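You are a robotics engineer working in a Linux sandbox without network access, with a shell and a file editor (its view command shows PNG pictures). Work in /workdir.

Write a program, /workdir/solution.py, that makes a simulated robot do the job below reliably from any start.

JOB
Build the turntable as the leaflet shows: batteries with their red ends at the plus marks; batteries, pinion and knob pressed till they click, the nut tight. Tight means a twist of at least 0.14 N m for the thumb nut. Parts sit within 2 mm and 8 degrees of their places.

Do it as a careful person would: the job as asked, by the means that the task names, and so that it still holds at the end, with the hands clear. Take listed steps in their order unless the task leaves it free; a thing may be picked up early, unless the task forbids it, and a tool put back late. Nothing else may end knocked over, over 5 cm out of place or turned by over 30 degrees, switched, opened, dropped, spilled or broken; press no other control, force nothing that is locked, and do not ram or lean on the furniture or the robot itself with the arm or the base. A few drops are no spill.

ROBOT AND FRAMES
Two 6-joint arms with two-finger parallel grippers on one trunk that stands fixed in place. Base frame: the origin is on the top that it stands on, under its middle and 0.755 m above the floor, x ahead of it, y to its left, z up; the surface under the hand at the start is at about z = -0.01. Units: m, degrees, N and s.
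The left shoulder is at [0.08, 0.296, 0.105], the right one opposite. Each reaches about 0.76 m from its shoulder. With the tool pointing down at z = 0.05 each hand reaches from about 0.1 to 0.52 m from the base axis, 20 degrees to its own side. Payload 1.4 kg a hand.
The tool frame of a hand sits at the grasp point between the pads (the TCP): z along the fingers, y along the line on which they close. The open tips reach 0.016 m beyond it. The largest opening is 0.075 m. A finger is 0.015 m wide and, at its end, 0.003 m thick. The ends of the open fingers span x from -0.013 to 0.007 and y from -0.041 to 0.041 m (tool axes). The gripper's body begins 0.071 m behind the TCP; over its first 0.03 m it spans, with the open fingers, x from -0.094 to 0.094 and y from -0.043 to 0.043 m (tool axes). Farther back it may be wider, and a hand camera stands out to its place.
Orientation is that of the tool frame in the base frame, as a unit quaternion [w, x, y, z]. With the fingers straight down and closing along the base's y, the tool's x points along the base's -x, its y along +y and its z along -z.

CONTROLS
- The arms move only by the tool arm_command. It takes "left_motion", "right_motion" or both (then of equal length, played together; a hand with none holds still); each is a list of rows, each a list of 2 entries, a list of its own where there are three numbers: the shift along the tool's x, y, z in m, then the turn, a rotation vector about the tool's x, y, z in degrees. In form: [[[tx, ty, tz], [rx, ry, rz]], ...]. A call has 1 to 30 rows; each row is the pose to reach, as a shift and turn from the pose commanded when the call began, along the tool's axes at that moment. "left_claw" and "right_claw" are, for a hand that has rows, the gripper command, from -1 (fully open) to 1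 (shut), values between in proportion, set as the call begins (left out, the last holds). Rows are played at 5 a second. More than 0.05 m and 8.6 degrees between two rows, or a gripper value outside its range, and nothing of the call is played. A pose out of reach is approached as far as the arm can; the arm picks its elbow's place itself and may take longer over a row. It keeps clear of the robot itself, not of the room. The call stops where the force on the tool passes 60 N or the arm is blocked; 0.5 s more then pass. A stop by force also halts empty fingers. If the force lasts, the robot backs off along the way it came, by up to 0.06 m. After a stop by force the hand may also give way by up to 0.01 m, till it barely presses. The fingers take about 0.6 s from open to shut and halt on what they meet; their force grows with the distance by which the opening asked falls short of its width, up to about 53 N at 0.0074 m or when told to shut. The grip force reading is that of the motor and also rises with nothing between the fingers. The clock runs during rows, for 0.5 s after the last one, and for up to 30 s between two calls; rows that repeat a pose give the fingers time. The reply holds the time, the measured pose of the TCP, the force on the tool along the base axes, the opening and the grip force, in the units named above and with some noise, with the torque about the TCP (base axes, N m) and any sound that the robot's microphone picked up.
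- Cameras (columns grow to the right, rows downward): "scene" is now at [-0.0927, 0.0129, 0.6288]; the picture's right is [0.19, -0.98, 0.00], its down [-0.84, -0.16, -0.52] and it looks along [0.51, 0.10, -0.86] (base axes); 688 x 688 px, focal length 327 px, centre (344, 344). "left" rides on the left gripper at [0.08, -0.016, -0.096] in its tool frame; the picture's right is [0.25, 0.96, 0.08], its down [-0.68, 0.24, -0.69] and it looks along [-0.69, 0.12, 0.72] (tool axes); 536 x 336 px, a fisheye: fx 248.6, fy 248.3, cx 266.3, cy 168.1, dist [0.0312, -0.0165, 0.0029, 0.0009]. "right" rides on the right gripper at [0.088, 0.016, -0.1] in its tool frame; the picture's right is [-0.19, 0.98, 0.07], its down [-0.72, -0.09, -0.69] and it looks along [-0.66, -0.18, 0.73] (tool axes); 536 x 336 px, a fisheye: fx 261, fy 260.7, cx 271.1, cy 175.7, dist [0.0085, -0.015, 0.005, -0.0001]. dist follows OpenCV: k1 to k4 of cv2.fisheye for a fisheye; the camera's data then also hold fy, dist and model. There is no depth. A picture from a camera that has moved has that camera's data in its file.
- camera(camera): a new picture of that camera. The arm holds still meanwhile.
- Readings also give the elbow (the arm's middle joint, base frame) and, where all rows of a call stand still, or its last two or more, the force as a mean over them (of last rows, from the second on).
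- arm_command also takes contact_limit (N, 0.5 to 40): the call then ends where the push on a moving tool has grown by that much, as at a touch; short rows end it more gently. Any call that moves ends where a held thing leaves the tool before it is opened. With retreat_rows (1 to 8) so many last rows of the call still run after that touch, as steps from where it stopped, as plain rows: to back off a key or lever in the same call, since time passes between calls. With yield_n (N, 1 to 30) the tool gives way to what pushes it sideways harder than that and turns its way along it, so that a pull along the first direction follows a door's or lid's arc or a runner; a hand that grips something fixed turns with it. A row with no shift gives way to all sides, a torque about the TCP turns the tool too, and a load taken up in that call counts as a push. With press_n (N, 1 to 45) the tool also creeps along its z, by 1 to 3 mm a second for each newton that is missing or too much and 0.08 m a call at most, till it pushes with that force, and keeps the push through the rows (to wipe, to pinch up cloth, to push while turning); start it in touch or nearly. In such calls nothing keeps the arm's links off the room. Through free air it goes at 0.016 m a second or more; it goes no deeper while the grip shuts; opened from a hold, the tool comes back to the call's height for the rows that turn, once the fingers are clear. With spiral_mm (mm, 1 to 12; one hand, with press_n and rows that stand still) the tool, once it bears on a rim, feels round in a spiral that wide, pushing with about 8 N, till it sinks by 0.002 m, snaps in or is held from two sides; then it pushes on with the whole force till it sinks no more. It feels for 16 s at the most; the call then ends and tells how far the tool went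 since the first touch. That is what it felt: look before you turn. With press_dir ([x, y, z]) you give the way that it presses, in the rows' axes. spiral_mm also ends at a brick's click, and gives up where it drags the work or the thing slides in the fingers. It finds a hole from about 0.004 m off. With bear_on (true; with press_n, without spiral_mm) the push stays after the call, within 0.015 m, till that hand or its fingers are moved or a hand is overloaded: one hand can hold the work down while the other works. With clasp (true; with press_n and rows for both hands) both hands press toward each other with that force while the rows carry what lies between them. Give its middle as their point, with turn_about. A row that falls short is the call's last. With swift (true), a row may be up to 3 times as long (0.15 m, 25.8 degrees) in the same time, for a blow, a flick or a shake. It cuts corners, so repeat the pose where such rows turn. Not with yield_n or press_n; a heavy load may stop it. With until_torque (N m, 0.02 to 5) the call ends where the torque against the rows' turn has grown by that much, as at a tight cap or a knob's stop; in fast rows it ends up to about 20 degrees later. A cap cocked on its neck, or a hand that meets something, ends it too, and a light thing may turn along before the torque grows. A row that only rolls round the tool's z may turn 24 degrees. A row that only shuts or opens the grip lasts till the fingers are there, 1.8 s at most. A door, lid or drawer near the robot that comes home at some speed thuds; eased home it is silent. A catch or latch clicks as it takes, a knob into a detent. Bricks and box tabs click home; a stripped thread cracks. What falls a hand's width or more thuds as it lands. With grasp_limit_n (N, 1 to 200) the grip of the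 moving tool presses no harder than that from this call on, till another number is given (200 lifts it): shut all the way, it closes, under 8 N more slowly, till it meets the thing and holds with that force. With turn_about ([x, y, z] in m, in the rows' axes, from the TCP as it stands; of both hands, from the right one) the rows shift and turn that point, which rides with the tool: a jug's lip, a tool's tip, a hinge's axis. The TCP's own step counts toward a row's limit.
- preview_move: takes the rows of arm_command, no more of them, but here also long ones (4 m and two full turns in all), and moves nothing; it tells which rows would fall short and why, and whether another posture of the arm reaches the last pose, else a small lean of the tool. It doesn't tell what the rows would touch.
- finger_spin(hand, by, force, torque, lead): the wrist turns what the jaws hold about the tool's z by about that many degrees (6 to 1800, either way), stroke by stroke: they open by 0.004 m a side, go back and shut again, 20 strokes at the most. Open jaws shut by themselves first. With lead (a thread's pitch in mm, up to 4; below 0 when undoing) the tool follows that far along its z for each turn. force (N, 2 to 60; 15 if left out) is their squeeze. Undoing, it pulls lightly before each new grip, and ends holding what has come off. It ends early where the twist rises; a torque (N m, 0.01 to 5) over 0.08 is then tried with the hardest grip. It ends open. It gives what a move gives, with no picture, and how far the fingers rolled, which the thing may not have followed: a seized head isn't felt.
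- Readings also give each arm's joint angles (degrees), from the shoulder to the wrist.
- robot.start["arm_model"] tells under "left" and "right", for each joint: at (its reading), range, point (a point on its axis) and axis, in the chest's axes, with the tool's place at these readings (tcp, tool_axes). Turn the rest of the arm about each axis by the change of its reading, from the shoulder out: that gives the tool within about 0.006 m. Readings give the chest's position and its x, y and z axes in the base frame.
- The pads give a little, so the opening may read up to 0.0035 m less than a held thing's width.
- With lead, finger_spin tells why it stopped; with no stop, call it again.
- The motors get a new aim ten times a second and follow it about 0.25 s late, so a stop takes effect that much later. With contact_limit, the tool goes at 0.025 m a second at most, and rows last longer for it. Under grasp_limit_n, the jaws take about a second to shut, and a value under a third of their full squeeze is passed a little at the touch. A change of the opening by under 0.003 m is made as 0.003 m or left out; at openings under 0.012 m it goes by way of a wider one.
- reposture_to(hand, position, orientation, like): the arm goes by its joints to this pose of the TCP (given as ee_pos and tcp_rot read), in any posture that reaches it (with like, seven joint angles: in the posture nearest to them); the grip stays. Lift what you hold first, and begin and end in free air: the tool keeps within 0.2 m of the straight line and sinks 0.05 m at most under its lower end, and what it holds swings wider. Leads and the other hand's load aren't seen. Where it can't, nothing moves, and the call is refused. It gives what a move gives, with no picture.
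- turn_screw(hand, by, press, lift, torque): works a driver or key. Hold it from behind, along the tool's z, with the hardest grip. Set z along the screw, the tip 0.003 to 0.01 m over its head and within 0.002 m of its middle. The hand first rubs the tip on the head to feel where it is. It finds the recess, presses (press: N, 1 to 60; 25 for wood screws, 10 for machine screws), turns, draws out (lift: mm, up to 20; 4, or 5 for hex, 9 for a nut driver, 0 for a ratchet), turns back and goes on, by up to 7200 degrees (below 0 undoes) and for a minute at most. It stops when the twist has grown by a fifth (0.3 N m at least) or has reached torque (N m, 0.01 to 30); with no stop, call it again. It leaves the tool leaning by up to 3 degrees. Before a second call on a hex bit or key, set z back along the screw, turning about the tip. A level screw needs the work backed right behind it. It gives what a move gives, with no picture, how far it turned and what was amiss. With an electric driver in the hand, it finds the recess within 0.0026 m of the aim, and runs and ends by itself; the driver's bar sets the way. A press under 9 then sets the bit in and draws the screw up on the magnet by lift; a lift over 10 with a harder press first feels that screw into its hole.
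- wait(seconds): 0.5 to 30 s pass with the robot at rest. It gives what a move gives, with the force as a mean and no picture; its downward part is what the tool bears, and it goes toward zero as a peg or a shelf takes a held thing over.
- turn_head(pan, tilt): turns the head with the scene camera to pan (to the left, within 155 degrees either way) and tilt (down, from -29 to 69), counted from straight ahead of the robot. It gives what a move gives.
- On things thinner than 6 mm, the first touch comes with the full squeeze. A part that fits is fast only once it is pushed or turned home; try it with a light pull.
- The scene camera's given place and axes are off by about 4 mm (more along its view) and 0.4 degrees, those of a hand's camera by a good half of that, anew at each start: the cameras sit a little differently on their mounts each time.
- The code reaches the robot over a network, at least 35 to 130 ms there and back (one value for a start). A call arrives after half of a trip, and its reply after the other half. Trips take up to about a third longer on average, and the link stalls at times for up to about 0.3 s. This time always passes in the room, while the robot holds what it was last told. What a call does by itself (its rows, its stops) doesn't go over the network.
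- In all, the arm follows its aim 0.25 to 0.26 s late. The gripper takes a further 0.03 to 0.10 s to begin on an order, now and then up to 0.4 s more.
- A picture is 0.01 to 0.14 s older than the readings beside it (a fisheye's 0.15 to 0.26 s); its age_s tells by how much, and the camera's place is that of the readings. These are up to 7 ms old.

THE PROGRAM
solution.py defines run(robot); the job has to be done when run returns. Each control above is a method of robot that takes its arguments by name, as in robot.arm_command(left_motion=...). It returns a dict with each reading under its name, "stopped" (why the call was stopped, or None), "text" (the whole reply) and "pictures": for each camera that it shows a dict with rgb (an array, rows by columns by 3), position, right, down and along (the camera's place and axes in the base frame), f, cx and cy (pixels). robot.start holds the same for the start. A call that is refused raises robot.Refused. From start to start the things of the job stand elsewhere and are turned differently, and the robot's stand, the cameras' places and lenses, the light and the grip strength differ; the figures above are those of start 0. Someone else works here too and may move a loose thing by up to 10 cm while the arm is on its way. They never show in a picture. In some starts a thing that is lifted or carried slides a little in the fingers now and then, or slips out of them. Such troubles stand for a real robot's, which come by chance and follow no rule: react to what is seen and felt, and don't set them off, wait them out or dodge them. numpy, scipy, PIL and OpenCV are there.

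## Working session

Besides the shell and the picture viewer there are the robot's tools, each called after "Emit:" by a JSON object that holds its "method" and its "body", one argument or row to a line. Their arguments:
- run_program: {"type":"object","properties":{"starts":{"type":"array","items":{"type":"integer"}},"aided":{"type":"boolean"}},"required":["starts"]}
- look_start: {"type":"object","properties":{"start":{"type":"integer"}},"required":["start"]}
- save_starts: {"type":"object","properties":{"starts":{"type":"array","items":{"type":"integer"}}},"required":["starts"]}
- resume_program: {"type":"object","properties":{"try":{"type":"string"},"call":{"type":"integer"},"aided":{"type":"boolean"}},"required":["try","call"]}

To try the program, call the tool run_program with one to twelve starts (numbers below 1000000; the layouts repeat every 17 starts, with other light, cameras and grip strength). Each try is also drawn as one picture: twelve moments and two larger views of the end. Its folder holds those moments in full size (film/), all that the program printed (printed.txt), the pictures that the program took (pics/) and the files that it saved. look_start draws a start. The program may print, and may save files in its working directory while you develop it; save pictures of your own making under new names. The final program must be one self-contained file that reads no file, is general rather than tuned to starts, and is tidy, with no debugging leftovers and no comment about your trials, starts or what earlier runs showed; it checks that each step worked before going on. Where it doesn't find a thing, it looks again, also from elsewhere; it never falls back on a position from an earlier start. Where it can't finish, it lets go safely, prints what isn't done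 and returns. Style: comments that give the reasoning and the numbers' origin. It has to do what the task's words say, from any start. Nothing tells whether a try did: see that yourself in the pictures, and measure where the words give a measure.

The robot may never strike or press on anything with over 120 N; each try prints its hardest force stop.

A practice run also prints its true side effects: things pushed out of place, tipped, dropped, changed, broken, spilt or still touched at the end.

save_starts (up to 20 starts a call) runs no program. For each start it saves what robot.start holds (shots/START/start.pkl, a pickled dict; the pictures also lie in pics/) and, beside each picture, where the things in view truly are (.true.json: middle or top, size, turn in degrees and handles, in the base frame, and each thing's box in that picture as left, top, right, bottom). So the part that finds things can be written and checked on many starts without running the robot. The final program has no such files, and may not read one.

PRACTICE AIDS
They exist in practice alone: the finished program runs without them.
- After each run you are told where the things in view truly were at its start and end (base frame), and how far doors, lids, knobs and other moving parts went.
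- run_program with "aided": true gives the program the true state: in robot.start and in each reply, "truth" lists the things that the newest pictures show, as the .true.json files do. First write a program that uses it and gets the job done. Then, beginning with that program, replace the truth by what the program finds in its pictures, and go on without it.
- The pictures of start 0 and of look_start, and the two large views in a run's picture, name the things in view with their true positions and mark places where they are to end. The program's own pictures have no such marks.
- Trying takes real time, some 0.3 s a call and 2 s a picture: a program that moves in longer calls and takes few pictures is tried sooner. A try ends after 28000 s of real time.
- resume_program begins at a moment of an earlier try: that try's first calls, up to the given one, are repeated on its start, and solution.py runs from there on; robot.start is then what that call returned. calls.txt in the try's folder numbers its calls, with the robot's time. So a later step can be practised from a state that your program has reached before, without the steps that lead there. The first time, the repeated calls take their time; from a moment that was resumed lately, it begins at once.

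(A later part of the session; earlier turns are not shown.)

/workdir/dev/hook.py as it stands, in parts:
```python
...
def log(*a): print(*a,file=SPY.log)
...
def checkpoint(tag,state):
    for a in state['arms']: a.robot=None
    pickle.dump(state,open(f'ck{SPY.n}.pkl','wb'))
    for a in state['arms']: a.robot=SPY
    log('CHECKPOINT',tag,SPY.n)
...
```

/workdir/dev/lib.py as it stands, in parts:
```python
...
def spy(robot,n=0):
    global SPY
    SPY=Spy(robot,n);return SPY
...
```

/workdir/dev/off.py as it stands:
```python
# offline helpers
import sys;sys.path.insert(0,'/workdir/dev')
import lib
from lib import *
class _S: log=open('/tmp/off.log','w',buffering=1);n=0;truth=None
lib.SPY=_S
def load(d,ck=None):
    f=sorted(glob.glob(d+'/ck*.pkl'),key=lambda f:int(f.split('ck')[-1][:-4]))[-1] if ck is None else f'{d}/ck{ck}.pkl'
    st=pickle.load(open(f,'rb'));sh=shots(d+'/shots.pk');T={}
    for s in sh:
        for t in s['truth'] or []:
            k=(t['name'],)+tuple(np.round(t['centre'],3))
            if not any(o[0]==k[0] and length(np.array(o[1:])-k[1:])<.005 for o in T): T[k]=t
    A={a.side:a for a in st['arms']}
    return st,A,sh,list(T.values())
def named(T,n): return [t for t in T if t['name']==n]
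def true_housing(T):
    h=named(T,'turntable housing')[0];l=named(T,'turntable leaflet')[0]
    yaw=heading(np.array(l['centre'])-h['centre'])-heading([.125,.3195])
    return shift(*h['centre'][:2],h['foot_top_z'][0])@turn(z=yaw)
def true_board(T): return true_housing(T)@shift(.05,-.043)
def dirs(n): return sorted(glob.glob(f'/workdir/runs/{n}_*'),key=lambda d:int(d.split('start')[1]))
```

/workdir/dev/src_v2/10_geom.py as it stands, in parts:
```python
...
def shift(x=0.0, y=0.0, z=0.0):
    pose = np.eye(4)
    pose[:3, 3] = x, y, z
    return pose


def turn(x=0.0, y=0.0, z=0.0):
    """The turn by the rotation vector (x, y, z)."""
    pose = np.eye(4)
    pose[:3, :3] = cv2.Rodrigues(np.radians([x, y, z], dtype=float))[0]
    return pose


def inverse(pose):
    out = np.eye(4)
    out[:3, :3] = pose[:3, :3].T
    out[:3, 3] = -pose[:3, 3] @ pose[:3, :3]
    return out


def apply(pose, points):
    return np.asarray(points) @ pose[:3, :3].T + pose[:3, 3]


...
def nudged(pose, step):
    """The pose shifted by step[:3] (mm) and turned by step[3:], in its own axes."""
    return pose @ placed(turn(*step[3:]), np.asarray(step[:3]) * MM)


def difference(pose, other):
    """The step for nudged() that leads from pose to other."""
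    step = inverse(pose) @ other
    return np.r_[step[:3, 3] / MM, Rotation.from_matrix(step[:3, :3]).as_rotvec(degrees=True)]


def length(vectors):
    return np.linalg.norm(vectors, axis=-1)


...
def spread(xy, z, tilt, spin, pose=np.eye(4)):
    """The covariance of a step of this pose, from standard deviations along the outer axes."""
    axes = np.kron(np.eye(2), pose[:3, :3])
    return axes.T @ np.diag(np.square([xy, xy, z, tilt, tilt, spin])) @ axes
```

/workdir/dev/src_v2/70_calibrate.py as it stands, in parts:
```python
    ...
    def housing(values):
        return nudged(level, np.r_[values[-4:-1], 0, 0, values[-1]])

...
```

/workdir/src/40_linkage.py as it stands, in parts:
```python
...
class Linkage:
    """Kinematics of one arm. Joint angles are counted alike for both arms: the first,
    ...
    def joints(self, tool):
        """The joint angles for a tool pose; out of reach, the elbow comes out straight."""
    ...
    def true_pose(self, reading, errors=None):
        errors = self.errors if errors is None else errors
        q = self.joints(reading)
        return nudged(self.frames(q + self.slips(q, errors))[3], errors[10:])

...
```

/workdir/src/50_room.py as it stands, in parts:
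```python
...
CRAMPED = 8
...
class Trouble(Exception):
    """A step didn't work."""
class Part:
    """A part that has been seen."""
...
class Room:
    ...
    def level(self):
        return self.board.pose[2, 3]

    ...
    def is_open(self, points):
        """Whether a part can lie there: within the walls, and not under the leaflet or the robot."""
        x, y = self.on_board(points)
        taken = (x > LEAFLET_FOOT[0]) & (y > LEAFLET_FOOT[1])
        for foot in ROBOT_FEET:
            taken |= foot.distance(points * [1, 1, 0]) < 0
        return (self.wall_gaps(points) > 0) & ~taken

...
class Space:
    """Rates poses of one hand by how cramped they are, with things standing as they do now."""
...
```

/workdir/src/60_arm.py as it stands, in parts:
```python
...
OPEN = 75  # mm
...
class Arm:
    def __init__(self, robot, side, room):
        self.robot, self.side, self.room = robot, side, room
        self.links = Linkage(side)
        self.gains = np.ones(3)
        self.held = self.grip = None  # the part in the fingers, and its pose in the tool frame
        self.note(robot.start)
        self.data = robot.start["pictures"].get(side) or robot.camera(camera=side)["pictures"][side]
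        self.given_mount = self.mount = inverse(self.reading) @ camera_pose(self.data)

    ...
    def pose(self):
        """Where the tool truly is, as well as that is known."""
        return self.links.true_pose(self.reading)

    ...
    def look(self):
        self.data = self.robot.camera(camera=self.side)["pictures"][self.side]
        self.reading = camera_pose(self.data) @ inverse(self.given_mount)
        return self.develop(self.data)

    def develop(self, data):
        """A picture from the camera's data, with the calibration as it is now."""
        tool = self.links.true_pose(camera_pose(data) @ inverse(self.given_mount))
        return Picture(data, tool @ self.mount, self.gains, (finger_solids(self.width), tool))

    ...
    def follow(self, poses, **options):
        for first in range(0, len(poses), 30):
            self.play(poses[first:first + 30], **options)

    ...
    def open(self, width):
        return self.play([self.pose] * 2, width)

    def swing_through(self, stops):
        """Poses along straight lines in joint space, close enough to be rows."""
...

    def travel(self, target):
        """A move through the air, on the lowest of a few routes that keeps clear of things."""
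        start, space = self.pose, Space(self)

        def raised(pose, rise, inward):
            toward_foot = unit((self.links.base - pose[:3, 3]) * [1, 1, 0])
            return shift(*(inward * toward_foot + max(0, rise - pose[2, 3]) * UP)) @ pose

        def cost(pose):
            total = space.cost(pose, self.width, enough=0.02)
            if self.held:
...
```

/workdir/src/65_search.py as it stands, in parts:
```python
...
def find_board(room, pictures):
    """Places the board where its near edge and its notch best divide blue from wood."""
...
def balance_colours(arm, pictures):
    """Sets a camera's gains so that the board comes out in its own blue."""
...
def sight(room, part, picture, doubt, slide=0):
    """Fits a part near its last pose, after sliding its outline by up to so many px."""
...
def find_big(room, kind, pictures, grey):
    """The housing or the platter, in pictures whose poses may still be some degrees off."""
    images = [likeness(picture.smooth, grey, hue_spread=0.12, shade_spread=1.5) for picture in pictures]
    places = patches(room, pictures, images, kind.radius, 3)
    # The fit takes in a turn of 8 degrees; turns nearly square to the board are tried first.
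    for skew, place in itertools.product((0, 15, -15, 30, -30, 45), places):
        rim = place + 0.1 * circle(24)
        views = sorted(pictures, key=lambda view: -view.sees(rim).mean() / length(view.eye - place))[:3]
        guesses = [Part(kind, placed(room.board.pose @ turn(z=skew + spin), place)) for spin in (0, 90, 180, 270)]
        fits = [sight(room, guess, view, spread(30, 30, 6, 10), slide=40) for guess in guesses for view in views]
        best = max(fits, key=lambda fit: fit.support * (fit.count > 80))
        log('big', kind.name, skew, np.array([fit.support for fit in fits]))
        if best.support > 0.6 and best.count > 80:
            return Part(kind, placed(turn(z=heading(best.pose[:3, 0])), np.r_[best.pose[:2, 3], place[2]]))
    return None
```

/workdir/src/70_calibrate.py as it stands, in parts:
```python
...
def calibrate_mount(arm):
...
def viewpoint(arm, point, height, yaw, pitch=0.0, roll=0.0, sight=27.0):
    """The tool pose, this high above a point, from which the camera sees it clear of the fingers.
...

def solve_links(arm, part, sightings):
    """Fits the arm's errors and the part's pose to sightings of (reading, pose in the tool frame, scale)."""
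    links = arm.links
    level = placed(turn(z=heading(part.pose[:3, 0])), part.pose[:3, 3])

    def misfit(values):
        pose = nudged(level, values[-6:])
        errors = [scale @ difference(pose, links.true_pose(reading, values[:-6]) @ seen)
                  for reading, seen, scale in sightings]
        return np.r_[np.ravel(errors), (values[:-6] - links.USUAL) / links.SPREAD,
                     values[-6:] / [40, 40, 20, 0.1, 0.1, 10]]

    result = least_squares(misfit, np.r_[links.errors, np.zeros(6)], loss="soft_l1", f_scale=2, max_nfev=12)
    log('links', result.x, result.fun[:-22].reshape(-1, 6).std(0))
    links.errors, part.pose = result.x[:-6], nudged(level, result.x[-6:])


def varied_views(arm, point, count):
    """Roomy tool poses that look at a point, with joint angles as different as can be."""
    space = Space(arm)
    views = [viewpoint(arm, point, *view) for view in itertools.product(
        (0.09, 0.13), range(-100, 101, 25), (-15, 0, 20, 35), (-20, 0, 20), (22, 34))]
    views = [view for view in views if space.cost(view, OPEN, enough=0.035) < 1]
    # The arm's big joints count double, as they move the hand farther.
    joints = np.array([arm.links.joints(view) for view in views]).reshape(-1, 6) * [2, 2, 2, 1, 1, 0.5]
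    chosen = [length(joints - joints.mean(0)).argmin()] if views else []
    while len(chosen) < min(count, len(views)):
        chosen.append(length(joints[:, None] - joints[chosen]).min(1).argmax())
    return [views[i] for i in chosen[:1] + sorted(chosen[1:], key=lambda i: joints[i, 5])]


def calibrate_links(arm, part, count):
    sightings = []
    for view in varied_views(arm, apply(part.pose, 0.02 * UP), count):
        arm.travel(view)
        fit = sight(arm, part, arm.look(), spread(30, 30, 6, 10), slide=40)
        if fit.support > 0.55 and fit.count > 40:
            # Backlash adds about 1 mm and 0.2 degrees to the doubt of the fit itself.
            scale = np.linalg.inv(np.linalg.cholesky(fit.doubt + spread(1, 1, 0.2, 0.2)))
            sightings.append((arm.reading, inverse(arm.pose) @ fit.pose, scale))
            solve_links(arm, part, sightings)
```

```bash
cd /workdir && python - <<'E'
p='src/65_search.py';s=open(p).read()
s=s.replace("best.support > 0.6 and","best.support > 0.7 and")
open(p,'w').write(s)
p='src/70_calibrate.py';s=open(p).read()
a=s.index('def solve_links');b=s.index('def varied_views')
s=s[:a]+'''def solve_links(arms, sightings):
    """Fits the arms' errors, and the poses of the parts that they saw lying level.

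    A sighting holds the arm, its reading, the part, its pose in the tool frame and a weight matrix.
    """
    parts = list(dict.fromkeys(part for _, _, part, _, _ in sightings))

    def unpack(values):
        errors, moves = values[:32].reshape(2, -1), values[32:].reshape(-1, 4)
        return (dict(zip(arms, errors)),
                {part: nudged(part.pose, np.r_[move[:3], 0, 0, move[3]]) for part, move in zip(parts, moves)})

    def misfit(values):
        errors, poses = unpack(values)
        return np.concatenate([*(weight @ difference(poses[part], arm.links.true_pose(reading, errors[arm]) @ seen)
                                 for arm, reading, part, seen, weight in sightings),
                               *((errors[arm] - Linkage.USUAL) / Linkage.SPREAD for arm in arms), values[32:] / 40])

    start = np.concatenate([*(arm.links.errors for arm in arms), np.zeros(4 * len(parts))])
    result = least_squares(misfit, start, loss="soft_l1", f_scale=2, max_nfev=6)
    errors, poses = unpack(result.x)
    log('links', result.x, result.fun[:6 * len(sightings)].reshape(-1, 6).std(0))
    for arm in arms:
        arm.links.errors = errors[arm]
    for part in parts:
        part.pose = poses[part]


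'''+s[b:]
a=s.index('def calibrate_links')
s=s[:a]+'''def calibrate_links(room, arms, platter):
    """Each arm looks at the big part that is nearer to it; the housing also ties the two together."""
    near, far = sorted(arms, key=lambda arm: length(arm.links.base - room.housing.middle))
    sightings = []
    for arm, part, count in ((near, room.housing, 10), (far, platter, 8), (far, room.housing, 4)):
        for view in varied_views(arm, apply(part.pose, 0.02 * UP), count):
            arm.travel(view)
            fit = sight(room, part, arm.look(), spread(30, 30, 6, 10), slide=40)
            if fit.support > 0.6 and fit.count > 60:
                # Backlash adds about 1 mm and 0.2 degrees to the doubt of the fit itself.
                weight = np.linalg.inv(np.linalg.cholesky(fit.doubt + spread(1, 1, 0.2, 0.2)))
                sightings.append((arm, arm.reading, part, inverse(arm.pose) @ fit.pose, weight))
                solve_links(arms, sightings)
'''
open(p,'w').write(s)
p='src/60_arm.py';s=open(p).read()
s=s.replace('''        self.gains = np.ones(3)
''','''        self.other = None
        self.gains = np.ones(3)
''')
s=s.replace('''    def travel(self, target):
        """A move through the air, on the lowest of a few routes that keeps clear of things."""
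        start, space''','''    def lookout(self, swivel, yaw=0):
        """A high pose near the arm's own foot, where it meets nothing even in an unknown room."""
        return shift(*self.links.base[:2], 0.15) @ turn(z=swivel) @ shift(0.2) @ turn(z=yaw) @ DOWN

    def park(self):
        rest = self.lookout(40 if self.side == "left" else 0)
        if length(difference(self.pose, rest)) > 25:
            self.fly(rest)

    def travel(self, target):
        self.other.park()
        self.fly(target)

    def fly(self, target):
        """A move through the air, on the lowest of a few routes that keeps clear of things."""
        start, space''')
open(p,'w').write(s)
E
cat > src/75_survey.py <<'E'


# ----------------------------------------------------------------------------
# Getting to know the table.
# ----------------------------------------------------------------------------

def look_round(arms, offset):
    """Pictures from the lookouts, as (arm, data). The right arm only turns its hand toward its wall."""
    lookouts = {"left": [(swivel, 0) for swivel in (-70, -50, -25, 0, 25, 50, 75, 100)],
                "right": [(70, 0), (50, 0), (25, 0), (10, -90), (10, -45), (0, 0)]}
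    shots = []
    for arm in arms:
        for swivel, yaw in lookouts[arm.side]:
            view = arm.lookout(swivel, yaw + offset)
            arm.follow(arm.swing_through([arm.pose, view]) + [view])
            arm.look()
            shots.append((arm, arm.data))
    return shots


def developed(shots, only=None):
    return [arm.develop(data) for arm, data in shots if only in (arm, None)]


def get_bearings(room, arms):
    """Finds the board, the housing and the platter, and calibrates the arms on them."""
    for arm in arms:
        arm.follow(arm.swing_through([arm.pose, arm.lookout(arm.links.joints(arm.pose)[0])]), width=OPEN)
        calibrate_mount(arm)
    shots = []
    for offset in (0, 20, -20):
        shots += look_round(arms, offset)
        find_board(room, developed(shots))
        for arm in arms:
            balance_colours(arm, developed(shots, arm))
        room.housing = find_big(room, HOUSING, developed(shots), 0.65)
        platter = find_big(room, PLATTER, developed(shots), 0.15)
        if room.housing and platter:
            break
    else:
        raise Trouble("the housing or the platter isn't to be seen")
    room.parts += [room.housing, platter]
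    calibrate_links(room, arms, platter)
    room.board.pose[2, 3] = room.housing.pose[2, 3]
    find_board(room, developed(shots))


def best_view(arm, point, height):
    """The cost and the pose of a roomy, steep view of a point."""
    space = Space(arm)
    views = [((pitch / 25) ** 2 + (roll / 25) ** 2 + (yaw / 120) ** 2, viewpoint(arm, point, height, yaw, pitch, roll, 22))
             for yaw in range(-120, 121, 20) for pitch in (-20, 0, 20, 35) for roll in (-25, 0, 25)]
    return cheapest(views, lambda view: space.cost(view, arm.width, enough=0.025))


def survey(room, arms, spots):
    """Close pictures of these spots on the table, each taken by the nearer arm."""
    pictures = []
    for spot in spots:
        arm = min(arms, key=lambda arm: length(arm.links.base - spot))
        cost, view = best_view(arm, spot, 0.125)
        log('view', spot, cost)
        if cost < CRAMPED:
            arm.travel(view)
            pictures.append(arm.look())
    return pictures


def table_spots(room):
    """Spots all over the open table, in a winding order. A close picture covers about 0.15 m each way."""
    spots = np.array([(x, y, 0) for row, y in enumerate(np.linspace(-0.5, 0.5, 8))
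                      for x in np.linspace(-0.27, 0.1, 4)[::(-1) ** row]])
    spots = apply(room.board.pose, spots)
    return spots[room.is_open(spots)]
E
cat >> src/50_room.py <<'E'



def cheapest(options, more_cost):
    """The total cost and the best of some (cost, option), where more_cost(option) is slow to reckon."""
    best = np.inf, None
    for cost, option in sorted(options, key=lambda entry: entry[0]):
        if cost >= best[0]:
            break
        cost += more_cost(option)
        if cost < best[0]:
            best = cost, option
    return best
E
cat > solution.py <<'E'
import sys;sys.path.insert(0,'/workdir/dev')
from lib import *
def run(robot):
    robot=spy(robot);room=Room();L=Arm(robot,'left',room);R=Arm(robot,'right',room);L.other=R;R.other=L;arms=[L,R]
    get_bearings(room,arms)
    checkpoint('bearings',dict(arms=arms,room=room))
    survey(room,arms,table_spots(room))
    checkpoint('survey',dict(arms=arms,room=room))
E
cat > /tmp/a.py <<'E'
import sys;sys.path.insert(0,'/workdir/dev')
from off import *
for d in dirs('029')[::4]:
    st,A,sh,T=load(d);room=Room();room.board.pose=true_board(T);room.housing=Part(HOUSING,true_housing(T));room.parts+=[room.housing]
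    for a in A.values(): a.room=room
    t=time.time();print(len(varied_views(A['right'],room.housing.pose[:3,3],4)),len(varied_views(A['right'],np.array(named(T,'platter')[0]['centre']),8)),time.time()-t)
    t=time.time();print([(s[:2].round(2).tolist(),round(best_view(min(A.values(),key=lambda a:length(a.links.base-s)),s,.125)[0],1)) for s in table_spots(room)],time.time()-t)
E
python /tmp/a.py | sed 's/np.float64//g'
```

```text
4 8 0.47913026809692383
[([0.11, -0.37], (33.7)), ([0.23, -0.36], 0.8), ([0.36, -0.35], (0.3)), ([0.48, -0.34], (1.1)), ([0.47, -0.19], 0.6), ([0.35, -0.21], 0.0), ([0.22, -0.22], (0.1)), ([0.1, -0.23], (22.3)), ([0.09, -0.08], (1.4)), ([0.21, -0.07], 0.0), ([0.33, -0.06], (0.1)), ([0.46, -0.05], 0.7), ([0.44, 0.09], 0.7), ([0.32, 0.08], 0.0), ([0.2, 0.07], 0.0), ([0.07, 0.06], 1.0), ([0.06, 0.2], (9.5)), ([0.18, 0.21], 0.2), ([0.31, 0.22], (0.0)), ([0.43, 0.23], 1.1), ([0.29, 0.36], (0.7)), ([0.17, 0.35], (1.1)), ([0.04, 0.48], 0.1), ([0.16, 0.5], 0.0), ([0.28, 0.51], (0.6)), ([0.27, 0.65], 0.6), ([0.15, 0.64], 0.6), ([0.02, 0.63], 0.6)] 0.5178389549255371
4 8 0.48203253746032715
[([0.18, -0.39], (1.6)), ([0.3, -0.4], (0.3)), ([0.43, -0.41], 0.7), ([0.43, -0.27], 0.6), ([0.31, -0.26], 0.0), ([0.19, -0.25], (0.6)), ([0.07, -0.1], (1.3)), ([0.2, -0.11], 0.0), ([0.32, -0.12], 0.0), ([0.44, -0.12], 0.6), ([0.45, 0.02], 0.6), ([0.33, 0.03], (0.5)), ([0.2, 0.03], 0.0), ([0.08, 0.04], 1.0), ([0.09, 0.18], (2.0)), ([0.21, 0.18], 0.1), ([0.34, 0.17], (0.0)), ([0.46, 0.16], 1.1), ([0.34, 0.31], (0.6)), ([0.22, 0.32], 0.2), ([0.1, 0.33], inf), ([0.11, 0.47], (0.1)), ([0.23, 0.46], 0.0), ([0.35, 0.46], (0.5)), ([0.36, 0.6], 0.6), ([0.24, 0.6], 0.6), ([0.11, 0.61], 0.6)] 0.44546985626220703
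4 8 0.48006582260131836
[([0.19, -0.37], (1.7)), ([0.31, -0.38], (0.4)), ([0.44, -0.38], (0.7)), ([0.44, -0.24], 0.6), ([0.32, -0.23], 0.0), ([0.19, -0.23], 0.2), ([0.07, -0.09], (1.8)), ([0.2, -0.09], 0.0), ([0.32, -0.09], 0.0), ([0.44, -0.09], 0.6), ([0.45, 0.05], 0.7), ([0.32, 0.05], (0.2)), ([0.2, 0.05], 0.0), ([0.08, 0.06], (1.0)), ([0.08, 0.2], (10.3)), ([0.2, 0.2], (0.1)), ([0.33, 0.19], (0.0)), ([0.45, 0.19], 1.1), ([0.33, 0.34], 0.8), ([0.2, 0.34], 0.2), ([0.08, 0.49], 0.1), ([0.21, 0.48], 0.0), ([0.33, 0.48], (0.6)), ([0.33, 0.62], 0.6), ([0.21, 0.63], 0.6), ([0.09, 0.63], 0.6)] 0.4339439868927002
```

Emit:
{"method": "run_program", "body": {
  "starts": [15,18,20,23,26,34,47,4,7,12],
  "aided": true
}}

```text
start 15: the program ran to its end; ended at 209 s after 130 calls; force stops 0; side effects: none; picture: runs/030_start15/film.png
truly, at the start (base frame, m): motor middle [0.298, 0.035, 0.01], turned 68.0 degrees; blue gear middle [0.072, 0.583, 0.001], turned -70.0 degrees; yellow gear middle [0.236, 0.394, 0.01], turned 74.0 degrees; red gear middle [0.243, 0.458, 0.012], turned 129.0 degrees; ball post middle [0.182, 0.376, 0.026], turned 33.0 degrees; ball post middle [0.16, 0.412, 0.026], turned 126.0 degrees; ball post middle [0.149, 0.451, 0.026], turned 88.0 degrees; ball post middle [0.221, 0.578, 0.026], turned 123.0 degrees; platter middle [0.421, -0.283, 0.014], turned 73.0 degrees; pinion middle [0.188, -0.034, 0.0], turned -94.0 degrees; battery middle [0.459, 0.073, 0.01], turned -25.0 degrees; battery middle [0.162, 0.053, 0.001], turned -78.0 degrees; battery middle [0.378, 0.009, 0.001], turned -6.0 degrees; thumb nut middle [0.22, -0.346, 0.011], turned -86.0 degrees; speed knob middle [0.251, 0.029, 0.002], turned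 50.0 degrees; turntable leaflet middle [0.384, 0.547, 0.136], turned -86.0 degrees
truly, at the end (base frame, m): motor middle [0.298, 0.035, 0.01], turned 68.0 degrees; blue gear middle [0.072, 0.583, 0.001], turned -70.0 degrees; yellow gear middle [0.236, 0.394, 0.01], turned 74.0 degrees; ball post middle [0.182, 0.376, 0.026], turned 33.0 degrees; ball post middle [0.16, 0.412, 0.026], turned 126.0 degrees; ball post middle [0.149, 0.451, 0.026], turned 88.0 degrees; ball post middle [0.221, 0.578, 0.026], turned 123.0 degrees; platter middle [0.421, -0.283, 0.014], turned 73.0 degrees; pinion middle [0.188, -0.034, 0.0], turned -94.0 degrees; battery middle [0.459, 0.073, 0.01], turned -25.0 degrees; battery middle [0.162, 0.053, 0.001], turned -78.0 degrees; battery middle [0.378, 0.009, 0.001], turned -6.0 degrees; thumb nut middle [0.22, -0.346, 0.011], turned -86.0 degrees; speed knob middle [0.251, 0.029, 0.002], turned 50.0 degrees; turntable leaflet middle [0.384, 0.547, 0.136], turned -86.0 degrees; pair of orange shorts middle [0.03, 0.96, 0.193], its own corners (two of the hem, then the upper outer ends) [[-0.013, 0.968, 0.161], [-0.002, 0.849, 0.161], [0.107, 0.845, 0.164], [0.125, 0.987, 0.162]], the middle of its top edge [0.056, 0.884, 0.161], 18% lying open

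start 18: the program ran to its end; ended at 207 s after 130 calls; force stops 0; side effects: none; picture: runs/030_start18/film.png
truly, at the start (base frame, m): motor middle [0.222, -0.169, 0.017], turned -23.0 degrees; blue gear middle [0.302, 0.289, 0.008], turned 42.0 degrees; yellow gear middle [0.295, 0.52, 0.008], turned 59.0 degrees; red gear middle [0.312, 0.416, 0.01], turned 83.0 degrees; ball post middle [0.241, 0.299, 0.024], turned -21.0 degrees; ball post middle [0.234, 0.343, 0.024], turned 42.0 degrees; ball post middle [0.211, 0.423, 0.024], turned -79.0 degrees; ball post middle [0.16, 0.507, 0.015], turned 77.0 degrees; platter middle [0.431, -0.347, 0.012], turned 42.0 degrees; pinion middle [0.35, -0.031, -0.002], turned 134.0 degrees; battery middle [0.303, -0.424, 0.008], turned 150.0 degrees; battery middle [0.207, -0.356, 0.008], turned -78.0 degrees; battery middle [0.377, -0.17, 0.008], turned -55.0 degrees; thumb nut middle [0.284, -0.314, 0.009], turned 37.0 degrees; speed knob middle [0.247, -0.445, 0.009], turned -131.0 degrees; turntable housing middle [0.33, 0.136, 0.044], turned -90.0 degrees
truly, at the end (base frame, m): motor middle [0.222, -0.169, 0.017], turned -23.0 degrees; yellow gear middle [0.295, 0.52, 0.008], turned 59.0 degrees; red gear middle [0.312, 0.416, 0.01], turned 83.0 degrees; ball post middle [0.211, 0.423, 0.024], turned -79.0 degrees; ball post middle [0.16, 0.507, 0.015], turned 77.0 degrees; platter middle [0.431, -0.347, 0.012], turned 42.0 degrees; pinion middle [0.35, -0.031, -0.002], turned 134.0 degrees; battery middle [0.303, -0.424, 0.008], turned 150.0 degrees; battery middle [0.207, -0.356, 0.008], turned -78.0 degrees; battery middle [0.377, -0.17, 0.008], turned -55.0 degrees; thumb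 nut middle [0.284, -0.314, 0.009], turned 37.0 degrees; speed knob middle [0.247, -0.445, 0.009], turned -131.0 degrees; pair of orange shorts middle [0.129, 0.892, 0.191], its own corners (two of the hem, then the upper outer ends) [[0.088, 0.902, 0.158], [0.09, 0.783, 0.159], [0.199, 0.772, 0.162], [0.226, 0.912, 0.16]], the middle of its top edge [0.15, 0.814, 0.159], 18% lying open; turntable leaflet middle [0.455, 0.456, 0.134], turned -90.0 degrees

start 20: the program ran to its end; ended at 213 s after 130 calls; force stops 0; side effects: none; picture: runs/030_start20/film.png
truly, at the start (base frame, m): motor middle [0.158, -0.159, 0.006], turned 79.0 degrees; blue gear middle [0.303, 0.336, 0.006], turned -69.0 degrees; yellow gear middle [0.29, 0.549, 0.006], turned -67.0 degrees; red gear middle [0.298, 0.402, 0.008], turned 101.0 degrees; ball post middle [0.243, 0.348, 0.022], turned 74.0 degrees; ball post middle [0.22, 0.294, 0.022], turned -37.0 degrees; ball post middle [0.242, 0.428, 0.022], turned 138.0 degrees; ball post middle [0.198, 0.448, 0.022], turned -27.0 degrees; platter middle [0.43, -0.371, 0.01], turned -149.0 degrees; pinion middle [0.196, -0.208, 0.005], turned 2.0 degrees; battery middle [0.188, -0.03, -0.003], turned 109.0 degrees; battery middle [0.378, -0.096, -0.003], turned 170.0 degrees; battery middle [0.372, -0.033, -0.003], turned -7.0 degrees; thumb nut middle [0.241, -0.414, 0.007], turned -168.0 degrees; speed knob middle [0.426, -0.205, 0.007], turned -69.0 degrees; turntable housing middle [0.313, 0.152, 0.042], turned -91.0 degrees
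truly, at the end (base frame, m): motor middle [0.158, -0.159, 0.006], turned 79.0 degrees; blue gear middle [0.303, 0.336, 0.006], turned -69.0 degrees; yellow gear middle [0.29, 0.549, 0.006], turned -67.0 degrees; red gear middle [0.298, 0.402, 0.008], turned 101.0 degrees; ball post middle [0.198, 0.448, 0.022], turned -27.0 degrees; platter middle [0.43, -0.371, 0.01], turned -149.0 degrees; pinion middle [0.196, -0.208, 0.005], turned 2.0 degrees; battery middle [0.188, -0.03, -0.003], turned 109.0 degrees; battery middle [0.378, -0.096, -0.003], turned 170.0 degrees; battery middle [0.372, -0.033, -0.003], turned -7.0 degrees; thumb nut middle [0.241, -0.414, 0.007], turned -168.0 degrees; speed knob middle [0.426, -0.205, 0.007], turned -69.0 degrees; pair of orange shorts middle [0.119, 0.909, 0.189], its own corners (two of the hem, then the upper outer ends) [[0.077, 0.921, 0.157], [0.079, 0.801, 0.157], [0.187, 0.789, 0.16], [0.216, 0.929, 0.158]], the middle of its top edge [0.139, 0.832, 0.157], 18% lying open; turntable leaflet middle [0.441, 0.47, 0.132], turned -91.0 degrees

start 23: the program crashed; ended at 173 s after 104 calls; force stops 0; side effects: none; picture: runs/030_start23/film.png
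truly, at the start (base frame, m): motor middle [0.216, 0.027, 0.007], turned 94.0 degrees; blue gear middle [0.259, 0.613, 0.007], turned 42.0 degrees; yellow gear middle [0.293, 0.357, 0.007], turned -92.0 degrees; red gear middle [0.279, 0.456, 0.009], turned 46.0 degrees; ball post middle [0.191, 0.237, 0.023], turned 133.0 degrees; ball post middle [0.188, 0.439, 0.023], turned -144.0 degrees; ball post middle [0.189, 0.394, 0.023], turned -131.0 degrees; ball post middle [0.186, 0.559, 0.023], turned 111.0 degrees; platter middle [0.448, -0.3, 0.011], turned 122.0 degrees; pinion middle [0.16, -0.129, -0.003], turned 19.0 degrees; battery middle [0.395, -0.056, -0.002], turned 148.0 degrees; battery middle [0.194, -0.298, 0.006], turned 172.0 degrees; battery middle [0.51, 0.019, 0.007], turned 11.0 degrees; thumb nut middle [0.279, -0.349, 0.007], turned 161.0 degrees; speed knob middle [0.473, -0.023, 0.008], turned 135.0 degrees; blue backdrop board middle [0.363, 0.152, 0.0], turned -89.0 degrees
truly, at the end (base frame, m): motor middle [0.216, 0.027, 0.007], turned 94.0 degrees; yellow gear middle [0.293, 0.357, 0.007], turned -92.0 degrees; red gear middle [0.279, 0.456, 0.009], turned 46.0 degrees; ball post middle [0.191, 0.237, 0.023], turned 133.0 degrees; ball post middle [0.188, 0.439, 0.023], turned -144.0 degrees; ball post middle [0.189, 0.394, 0.023], turned -131.0 degrees; ball post middle [0.186, 0.559, 0.023], turned 111.0 degrees; platter middle [0.448, -0.3, 0.011], turned 122.0 degrees; pinion middle [0.16, -0.129, -0.003], turned 19.0 degrees; battery middle [0.395, -0.056, -0.002], turned 148.0 degrees; battery middle [0.194, -0.298, 0.006], turned 172.0 degrees; battery middle [0.51, 0.019, 0.007], turned 11.0 degrees; thumb nut middle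 [0.279, -0.349, 0.007], turned 161.0 degrees; speed knob middle [0.473, -0.023, 0.008], turned 135.0 degrees; turntable housing middle [0.312, 0.193, 0.043], turned -89.0 degrees; blue backdrop board middle [0.363, 0.152, 0.0], turned -89.0 degrees
Traceback (most recent call last):
  File "solution.py", line 7, in run
    survey(room,arms,table_spots(room))
    ~~~~~~^^^^^^^^^^^^^^^^^^^^^^^^^^^^^
  File "/workdir/src/75_survey.py", line 64, in survey
    arm.travel(view)
    ~~~~~~~~~~^^^^^^
  File "/workdir/src/60_arm.py", line 127, in travel
    self.fly(target)
    ~~~~~~~~^^^^^^^^
  File "/workdir/src/60_arm.py", line 161, in fly
    raise Trouble("no free way for the hand")
lib.Trouble: no free way for the hand

start 26: the program ran to its end; ended at 218 s after 128 calls; force stops 0; side effects: none; picture: runs/030_start26/film.png
truly, at the start (base frame, m): motor middle [0.332, 0.054, 0.01], turned -10.0 degrees; blue gear middle [0.172, 0.65, 0.01], turned 82.0 degrees; yellow gear middle [0.253, 0.368, 0.01], turned -70.0 degrees; red gear middle [0.246, 0.456, 0.011], turned 31.0 degrees; ball post middle [0.182, 0.372, 0.025], turned 116.0 degrees; ball post middle [0.177, 0.438, 0.025], turned 128.0 degrees; ball post middle [0.162, 0.481, 0.025], turned 65.0 degrees; ball post middle [0.183, 0.603, 0.025], turned -11.0 degrees; platter middle [0.43, -0.292, 0.014], turned 24.0 degrees; pinion middle [0.324, -0.13, 0.009], turned -8.0 degrees; battery middle [0.487, 0.024, 0.01], turned 4.0 degrees; battery middle [0.397, -0.064, 0.007], turned -86.0 degrees; battery middle [0.357, -0.018, 0.001], turned -98.0 degrees; thumb nut middle [0.231, -0.346, 0.01], turned 97.0 degrees; speed knob middle [0.236, -0.252, 0.011], turned -7.0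 degrees; turntable leaflet middle [0.381, 0.547, 0.135], turned -85.0 degrees
truly, at the end (base frame, m): motor middle [0.332, 0.054, 0.01], turned -10.0 degrees; blue gear middle [0.172, 0.65, 0.01], turned 82.0 degrees; yellow gear middle [0.253, 0.368, 0.01], turned -70.0 degrees; ball post middle [0.182, 0.372, 0.025], turned 116.0 degrees; ball post middle [0.177, 0.438, 0.025], turned 128.0 degrees; ball post middle [0.183, 0.603, 0.025], turned -11.0 degrees; platter middle [0.43, -0.292, 0.014], turned 24.0 degrees; pinion middle [0.324, -0.13, 0.009], turned -8.0 degrees; battery middle [0.487, 0.024, 0.01], turned 4.0 degrees; battery middle [0.397, -0.064, 0.007], turned -86.0 degrees; battery middle [0.357, -0.018, 0.001], turned -98.0 degrees; thumb nut middle [0.231, -0.346, 0.01], turned 97.0 degrees; speed knob middle [0.236, -0.252, 0.011], turned -7.0 degrees; turntable leaflet middle [0.381, 0.547, 0.135], turned -85.0 degrees; pair of orange shorts middle [0.017, 0.953, 0.192], its own corners (two of the hem, then the upper outer ends) [[-0.025, 0.96, 0.16], [-0.012, 0.841, 0.16], [0.097, 0.839, 0.163], [0.112, 0.982, 0.161]], the middle of its top edge [0.045, 0.877, 0.16], 18% lying open; carton leaflet middle [0.269, -0.276, -0.209], turned -175.0 degrees

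start 34: the program ran to its end; ended at 210 s after 128 calls; force stops 0; side effects: none; picture: runs/030_start34/film.png
truly, at the start (base frame, m): motor middle [0.269, 0.044, 0.006], turned 108.0 degrees; blue gear middle [0.03, 0.529, -0.003], turned -86.0 degrees; yellow gear middle [0.256, 0.361, 0.006], turned 21.0 degrees; red gear middle [0.24, 0.456, 0.008], turned -11.0 degrees; ball post middle [0.162, 0.052, 0.013], turned 113.0 degrees; ball post middle [0.177, 0.381, 0.022], turned 61.0 degrees; ball post middle [0.191, 0.437, 0.022], turned 87.0 degrees; ball post middle [0.109, 0.489, -0.002], turned 97.0 degrees; platter middle [0.436, -0.319, 0.01], turned 137.0 degrees; pinion middle [0.247, -0.011, -0.004], turned -47.0 degrees; battery middle [0.458, -0.107, 0.006], turned 42.0 degrees; battery middle [0.237, -0.413, 0.006], turned -1.0 degrees; battery middle [0.33, 0.047, -0.003], turned 174.0 degrees; thumb nut middle [0.204, -0.352, 0.007], turned -64.0 degrees; speed knob middle [0.435, -0.183, 0.007], turned -17.0 degrees; turntable housing middle [0.283, 0.191, 0.042], turned -85.0 degrees
truly, at the end (base frame, m): motor middle [0.269, 0.044, 0.006], turned 108.0 degrees; blue gear middle [0.03, 0.529, -0.003], turned -86.0 degrees; red gear middle [0.24, 0.456, 0.008], turned -11.0 degrees; ball post middle [0.162, 0.052, 0.013], turned 113.0 degrees; ball post middle [0.177, 0.381, 0.022], turned 61.0 degrees; ball post middle [0.109, 0.489, -0.002], turned 97.0 degrees; platter middle [0.436, -0.319, 0.01], turned 137.0 degrees; pinion middle [0.247, -0.011, -0.004], turned -47.0 degrees; battery middle [0.458, -0.107, 0.006], turned 42.0 degrees; battery middle [0.237, -0.413, 0.006], turned -1.0 degrees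; battery middle [0.33, 0.047, -0.003], turned 174.0 degrees; thumb nut middle [0.204, -0.352, 0.007], turned -64.0 degrees; speed knob middle [0.435, -0.183, 0.007], turned -17.0 degrees; turntable leaflet middle [0.383, 0.52, 0.132], turned -85.0 degrees; pair of orange shorts middle [0.017, 0.926, 0.188], its own corners (two of the hem, then the upper outer ends) [[-0.026, 0.933, 0.156], [-0.012, 0.814, 0.156], [0.097, 0.812, 0.159], [0.111, 0.955, 0.157]], the middle of its top edge [0.045, 0.851, 0.156], 18% lying open

start 47: the program ran to its end; ended at 217 s after 130 calls; force stops 0; side effects: none; picture: runs/030_start47/film.png
truly, at the start (base frame, m): motor middle [0.344, -0.035, 0.01], turned -77.0 degrees; blue gear middle [0.128, 0.507, 0.001], turned -66.0 degrees; yellow gear middle [0.205, 0.004, 0.001], turned 178.0 degrees; red gear middle [0.345, 0.389, 0.011], turned 173.0 degrees; ball post middle [0.244, 0.319, 0.025], turned -162.0 degrees; ball post middle [0.265, 0.433, 0.025], turned -9.0 degrees; ball post middle [0.224, 0.474, 0.001], turned -96.0 degrees; ball post middle [0.222, 0.509, 0.016], turned 165.0 degrees; platter middle [0.369, -0.355, 0.014], turned 26.0 degrees; pinion middle [0.384, -0.019, 0.0], turned -105.0 degrees; battery middle [0.52, -0.041, 0.01], turned -46.0 degrees; battery middle [0.383, -0.105, 0.001], turned -101.0 degrees; battery middle [0.437, -0.096, 0.009], turned 4.0 degrees; thumb nut middle [0.272, -0.438, 0.01], turned -63.0 degrees; speed knob middle [0.147, -0.315, 0.003], turned 87.0 degrees; turntable housing middle [0.341, 0.149, 0.045], turned -96.0 degrees
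truly, at the end (base frame, m): motor middle [0.344, -0.035, 0.01], turned -77.0 degrees; blue gear middle [0.128, 0.507, 0.001], turned -66.0 degrees; yellow gear middle [0.205, 0.004, 0.001], turned 178.0 degrees; red gear middle [0.345, 0.389, 0.011], turned 173.0 degrees; ball post middle [0.224, 0.474, 0.001], turned -96.0 degrees; ball post middle [0.222, 0.509, 0.016], turned 165.0 degrees; platter middle [0.369, -0.355, 0.014], turned 26.0 degrees; pinion middle [0.384, -0.019, 0.0], turned -105.0 degrees; battery middle [0.52, -0.041, 0.01], turned -46.0 degrees; battery middle [0.383, -0.105, 0.001], turned -101.0 degrees; battery middle [0.437, -0.096, 0.009], turned 4.0 degrees; thumb nut middle [0.272, -0.438, 0.01], turned -63.0 degrees; speed knob middle [0.147, -0.315, 0.003], turned 87.0 degrees; pair of orange shorts middle [0.214, 0.92, 0.192], its own corners (two of the hem, then the upper outer ends) [[0.174, 0.935, 0.16], [0.165, 0.816, 0.16], [0.272, 0.794, 0.163], [0.313, 0.931, 0.161]], the middle of its top edge [0.228, 0.841, 0.16], 18% lying open; turntable leaflet middle [0.496, 0.454, 0.135], turned -96.0 degrees

start 4: the program crashed; ended at 121 s after 72 calls; force stops 0; side effects: none; picture: runs/030_start4/film.png
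truly, at the start (base frame, m): motor middle [0.298, 0.048, 0.008], turned -165.0 degrees; blue gear middle [0.224, 0.656, 0.008], turned 106.0 degrees; yellow gear middle [0.284, 0.378, 0.008], turned 151.0 degrees; red gear middle [0.289, 0.438, 0.01], turned -70.0 degrees; ball post middle [0.209, 0.39, 0.024], turned -82.0 degrees; ball post middle [0.186, 0.419, 0.024], turned 13.0 degrees; ball post middle [0.206, 0.443, 0.024], turned 46.0 degrees; ball post middle [0.201, 0.62, 0.024], turned -111.0 degrees; platter middle [0.395, -0.33, 0.012], turned -42.0 degrees; pinion middle [0.139, -0.206, -0.002], turned -98.0 degrees; battery middle [0.26, -0.378, 0.009], turned 140.0 degrees; battery middle [0.472, -0.108, 0.009], turned -10.0 degrees; battery middle [0.376, -0.068, 0.0], turned -127.0 degrees; thumb nut middle [0.161, -0.356, 0.005], turned 166.0 degrees; speed knob middle [0.381, -0.01, 0.0], turned 85.0 degrees; turntable leaflet middle [0.425, 0.511, 0.134], turned -90.0 degrees
truly, at the end (base frame, m): motor middle [0.298, 0.048, 0.008], turned -165.0 degrees; blue gear middle [0.224, 0.656, 0.008], turned 106.0 degrees; yellow gear middle [0.284, 0.378, 0.008], turned 151.0 degrees; red gear middle [0.289, 0.438, 0.01], turned -70.0 degrees; ball post middle [0.209, 0.39, 0.024], turned -82.0 degrees; ball post middle [0.186, 0.419, 0.024], turned 13.0 degrees; ball post middle [0.206, 0.443, 0.024], turned 46.0 degrees; ball post middle [0.201, 0.62, 0.024], turned -111.0 degrees; platter middle [0.395, -0.33, 0.012], turned -42.0 degrees; battery middle [0.26, -0.378, 0.009], turned 140.0 degrees; battery middle [0.472, -0.108, 0.009], turned -10.0 degrees; battery middle [0.376, -0.068, 0.0], turned -127.0 degrees; thumb nut middle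 [0.161, -0.356, 0.005], turned 166.0 degrees; speed knob middle [0.381, -0.01, 0.0], turned 85.0 degrees; turntable housing middle [0.3, 0.192, 0.044], turned -90.0 degrees; turntable leaflet middle [0.425, 0.511, 0.134], turned -90.0 degrees
Traceback (most recent call last):
  File "solution.py", line 5, in run
    get_bearings(room,arms)
    ~~~~~~~~~~~~^^^^^^^^^^^
  File "/workdir/src/75_survey.py", line 43, in get_bearings
    calibrate_links(room, arms, platter)
    ~~~~~~~~~~~~~~~^^^^^^^^^^^^^^^^^^^^^
  File "/workdir/src/70_calibrate.py", line 77, in calibrate_links
    arm.travel(view)
    ~~~~~~~~~~^^^^^^
  File "/workdir/src/60_arm.py", line 127, in travel
    self.fly(target)
    ~~~~~~~~^^^^^^^^
  File "/workdir/src/60_arm.py", line 162, in fly
    return self.follow(route + [target])
           ~~~~~~~~~~~^^^^^^^^^^^^^^^^^^
  File "/workdir/src/60_arm.py", line 75, in follow
    self.play(poses[first:first + 30], **options)
    ~~~~~~~~~^^^^^^^^^^^^^^^^^^^^^^^^^^^^^^^^^^^^
  File "/workdir/src/60_arm.py", line 70, in play
    raise Trouble(reply["stopped"] or "a pose was out of reach")
lib.Trouble: a pose was out of reach

start 7: the program crashed; ended at 59 s after 42 calls; force stops 0; side effects: none; picture: runs/030_start7/film.png
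truly, at the start (base frame, m): motor middle [0.215, -0.216, 0.018], turned 179.0 degrees; blue gear middle [0.228, 0.357, 0.009], turned -160.0 degrees; yellow gear middle [0.181, 0.617, 0.009], turned -111.0 degrees; red gear middle [0.218, 0.444, 0.01], turned 118.0 degrees; ball post middle [0.17, 0.446, 0.025], turned -171.0 degrees; ball post middle [0.149, 0.238, 0.025], turned 152.0 degrees; ball post middle [0.172, 0.485, 0.025], turned -135.0 degrees; ball post middle [0.121, 0.629, 0.025], turned -87.0 degrees; platter middle [0.413, -0.301, 0.013], turned 82.0 degrees; pinion middle [0.267, -0.24, 0.008], turned -110.0 degrees; battery middle [0.495, -0.018, 0.009], turned 96.0 degrees; battery middle [0.205, -0.27, 0.009], turned -140.0 degrees; battery middle [0.449, -0.143, 0.009], turned 174.0 degrees; thumb nut middle [0.372, 0.066, 0.0], turned -132.0 degrees; speed knob middle [0.212, -0.317, 0.01], turned -34.0 degrees; turntable leaflet middle [0.358, 0.538, 0.134], turned -84.0 degrees
truly, at the end (base frame, m): motor middle [0.215, -0.216, 0.018], turned 179.0 degrees; blue gear middle [0.228, 0.357, 0.009], turned -160.0 degrees; yellow gear middle [0.181, 0.617, 0.009], turned -111.0 degrees; red gear middle [0.218, 0.444, 0.01], turned 118.0 degrees; ball post middle [0.17, 0.446, 0.025], turned -171.0 degrees; ball post middle [0.149, 0.238, 0.025], turned 152.0 degrees; ball post middle [0.172, 0.485, 0.025], turned -135.0 degrees; ball post middle [0.121, 0.629, 0.025], turned -87.0 degrees; platter middle [0.413, -0.301, 0.013], turned 82.0 degrees; pinion middle [0.267, -0.24, 0.008], turned -110.0 degrees; battery middle [0.495, -0.018, 0.009], turned 96.0 degrees; battery middle [0.205, -0.27, 0.009], turned -140.0 degrees; battery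 middle [0.449, -0.143, 0.009], turned 174.0 degrees; thumb nut middle [0.372, 0.066, 0.0], turned -132.0 degrees; speed knob middle [0.212, -0.317, 0.01], turned -34.0 degrees; turntable housing middle [0.27, 0.207, 0.045], turned -84.0 degrees
Traceback (most recent call last):
  File "solution.py", line 5, in run
    get_bearings(room,arms)
    ~~~~~~~~~~~~^^^^^^^^^^^
  File "/workdir/src/75_survey.py", line 43, in get_bearings
    calibrate_links(room, arms, platter)
    ~~~~~~~~~~~~~~~^^^^^^^^^^^^^^^^^^^^^
  File "/workdir/src/70_calibrate.py", line 77, in calibrate_links
    arm.travel(view)
    ~~~~~~~~~~^^^^^^
  File "/workdir/src/60_arm.py", line 127, in travel
    self.fly(target)
    ~~~~~~~~^^^^^^^^
  File "/workdir/src/60_arm.py", line 161, in fly
    raise Trouble("no free way for the hand")
lib.Trouble: no free way for the hand

start 12: the program crashed; ended at 170 s after 100 calls; force stops 0; side effects: none; picture: runs/030_start12/film.png
truly, at the start (base frame, m): motor middle [0.232, 0.018, 0.008], turned -53.0 degrees; blue gear middle [0.25, 0.589, 0.008], turned 155.0 degrees; yellow gear middle [0.21, 0.385, 0.008], turned -78.0 degrees; red gear middle [0.248, 0.45, 0.01], turned -14.0 degrees; ball post middle [0.229, 0.511, 0.024], turned 20.0 degrees; ball post middle [0.173, 0.447, 0.024], turned 170.0 degrees; ball post middle [0.175, 0.542, 0.024], turned 88.0 degrees; platter middle [0.334, -0.337, 0.012], turned -12.0 degrees; pinion middle [0.153, -0.024, -0.002], turned 144.0 degrees; battery middle [0.438, -0.131, 0.008], turned 113.0 degrees; battery middle [0.297, -0.059, -0.001], turned 17.0 degrees; battery middle [0.4, -0.035, 0.008], turned 85.0 degrees; thumb nut middle [0.119, -0.354, 0.008], turned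 0.0 degrees; speed knob middle [0.161, -0.237, 0.009], turned 60.0 degrees; turntable leaflet middle [0.406, 0.506, 0.133], turned -93.0 degrees; pair of orange shorts middle [0.098, 0.955, 0.19], its own corners (two of the hem, then the upper outer ends) [[0.057, 0.967, 0.158], [0.055, 0.848, 0.158], [0.163, 0.832, 0.161], [0.196, 0.972, 0.159]], the middle of its top edge [0.116, 0.877, 0.158], 18% lying open
truly, at the end (base frame, m): motor middle [0.232, 0.018, 0.008], turned -53.0 degrees; blue gear middle [0.25, 0.589, 0.008], turned 155.0 degrees; yellow gear middle [0.21, 0.385, 0.008], turned -78.0 degrees; red gear middle [0.248, 0.45, 0.01], turned -14.0 degrees; ball post middle [0.114, 0.184, 0.0], turned -92.0 degrees; ball post middle [0.229, 0.511, 0.024], turned 20.0 degrees; ball post middle [0.173, 0.447, 0.024], turned 170.0 degrees; ball post middle [0.175, 0.542, 0.024], turned 88.0 degrees; platter middle [0.334, -0.337, 0.012], turned -12.0 degrees; pinion middle [0.153, -0.024, -0.002], turned 144.0 degrees; battery middle [0.438, -0.131, 0.008], turned 113.0 degrees; battery middle [0.297, -0.059, -0.001], turned 17.0 degrees; battery middle [0.4, -0.035, 0.008], turned 85.0 degrees; thumb nut middle [0.119, -0.354, 0.008], turned 0.0 degrees; speed knob middle [0.161, -0.237, 0.009], turned 60.0 degrees; turntable housing middle [0.268, 0.192, 0.044], turned -93.0 degrees
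Traceback (most recent call last):
  File "solution.py", line 7, in run
    survey(room,arms,table_spots(room))
    ~~~~~~^^^^^^^^^^^^^^^^^^^^^^^^^^^^^
  File "/workdir/src/75_survey.py", line 64, in survey
    arm.travel(view)
    ~~~~~~~~~~^^^^^^
  File "/workdir/src/60_arm.py", line 127, in travel
    self.fly(target)
    ~~~~~~~~^^^^^^^^
  File "/workdir/src/60_arm.py", line 161, in fly
    raise Trouble("no free way for the hand")
lib.Trouble: no free way for the hand
```

```bash
cd /workdir; for d in runs/030_*; do echo $d; grep "^sight" $d/log.txt | tail -22 | awk '{printf "%s ", $(NF-1)}'; echo; grep -A1 "^links" $d/log.txt | tail -2 | tr -d '\n' | sed 's/.*\] \[/[/' | cut -c1-60; grep "^route" $d/log.txt | awk '{if($2>4) printf " %s", $2}'; echo; done
```

```text
runs/030_start12
0.83 0.76 0.75 0.79 0.89 0.77 0.83 0.83 0.87 0.8 0.87 0.9 0.97 0.99 0.88 1.0 1.0 0.99 0.84 0.83 0.8 0.72 
[0.7  0.72 0.64 0.88 1.42 0.63]
 4.9 9.2 4.8 4.5 5.5 4.3 4.3 27.6
runs/030_start15
0.88 0.84 0.82 0.9 0.9 0.82 0.87 0.91 0.86 0.89 0.86 0.97 0.97 0.99 0.99 0.98 0.99 0.95 0.82 0.79 0.74 0.84 
[0.74 1.06 0.6  1.06 0.84 1.04]
 4.4 5.4
runs/030_start18
0.86 0.77 0.84 0.83 0.86 0.85 0.81 0.83 0.77 0.85 0.8 0.87 0.98 0.98 0.9 0.75 0.89 0.89 0.84 0.84 0.75 0.8 
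[0.69 0.69 0.68 1.33 1.36 0.55]

runs/030_start20
0.82 0.82 0.79 0.82 0.81 0.74 0.82 0.84 0.79 0.85 0.87 0.86 0.97 0.97 0.9 0.85 0.86 0.83 0.8 0.82 0.81 0.82 
[1.05 0.83 0.51 1.23 1.1  0.77]
 4.8 7.6
runs/030_start23
0.84 0.77 0.71 0.84 0.8 0.74 0.72 0.77 0.79 0.74 0.8 0.78 0.96 0.94 0.93 0.84 0.96 0.96 0.79 0.79 0.79 0.78 
[0.75 0.88 0.58 1.28 1.31 1.25]
 25.4
runs/030_start26
0.87 0.83 0.86 0.85 0.92 0.79 0.8 0.86 0.85 0.87 0.8 0.96 1.0 0.94 0.91 0.99 0.85 1.0 0.85 0.87 0.8 0.78 
[0.84 1.01 0.54 1.7  0.93 0.72]
 4.3 4.2 4.2 8.3 4.3
runs/030_start34
0.89 0.8 0.78 0.86 0.85 0.79 0.81 0.82 0.74 0.89 0.86 0.45 0.44 0.81 0.86 0.78 0.87 0.85 0.83 0.75 0.81 0.69 
[0.96 0.73 0.68 1.51 1.01 0.6 ]
 4.8 4.1 4.7 8.8
runs/030_start4
0.88 0.93 0.87 0.83 0.78 0.89 0.86 0.88 0.84 0.81 0.87 0.82 0.92 0.85 0.91 0.88 0.93 0.81 0.89 0.78 0.87 0.84 
[0.34 0.66 0.66 0.74 0.67 0.59]

runs/030_start47
0.87 0.86 0.82 0.77 0.95 0.86 0.82 0.86 0.85 0.8 0.94 0.97 0.9 0.87 0.88 0.91 0.94 0.88 0.8 0.72 0.73 0.84 
[0.74 0.9  0.51 1.03 1.3  0.54]
 4.5
runs/030_start7
0.32 0.49 0.3 0.31 0.19 0.98 0.98 0.96 0.99 0.98 0.96 0.99 0.99 0.95 0.98 0.98 0.96 0.87 0.82 0.86 0.86 0.93 
[0.78 0.77 0.45 1.12 1.   0.55]route inf 0
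 5.4 4.9 inf
```

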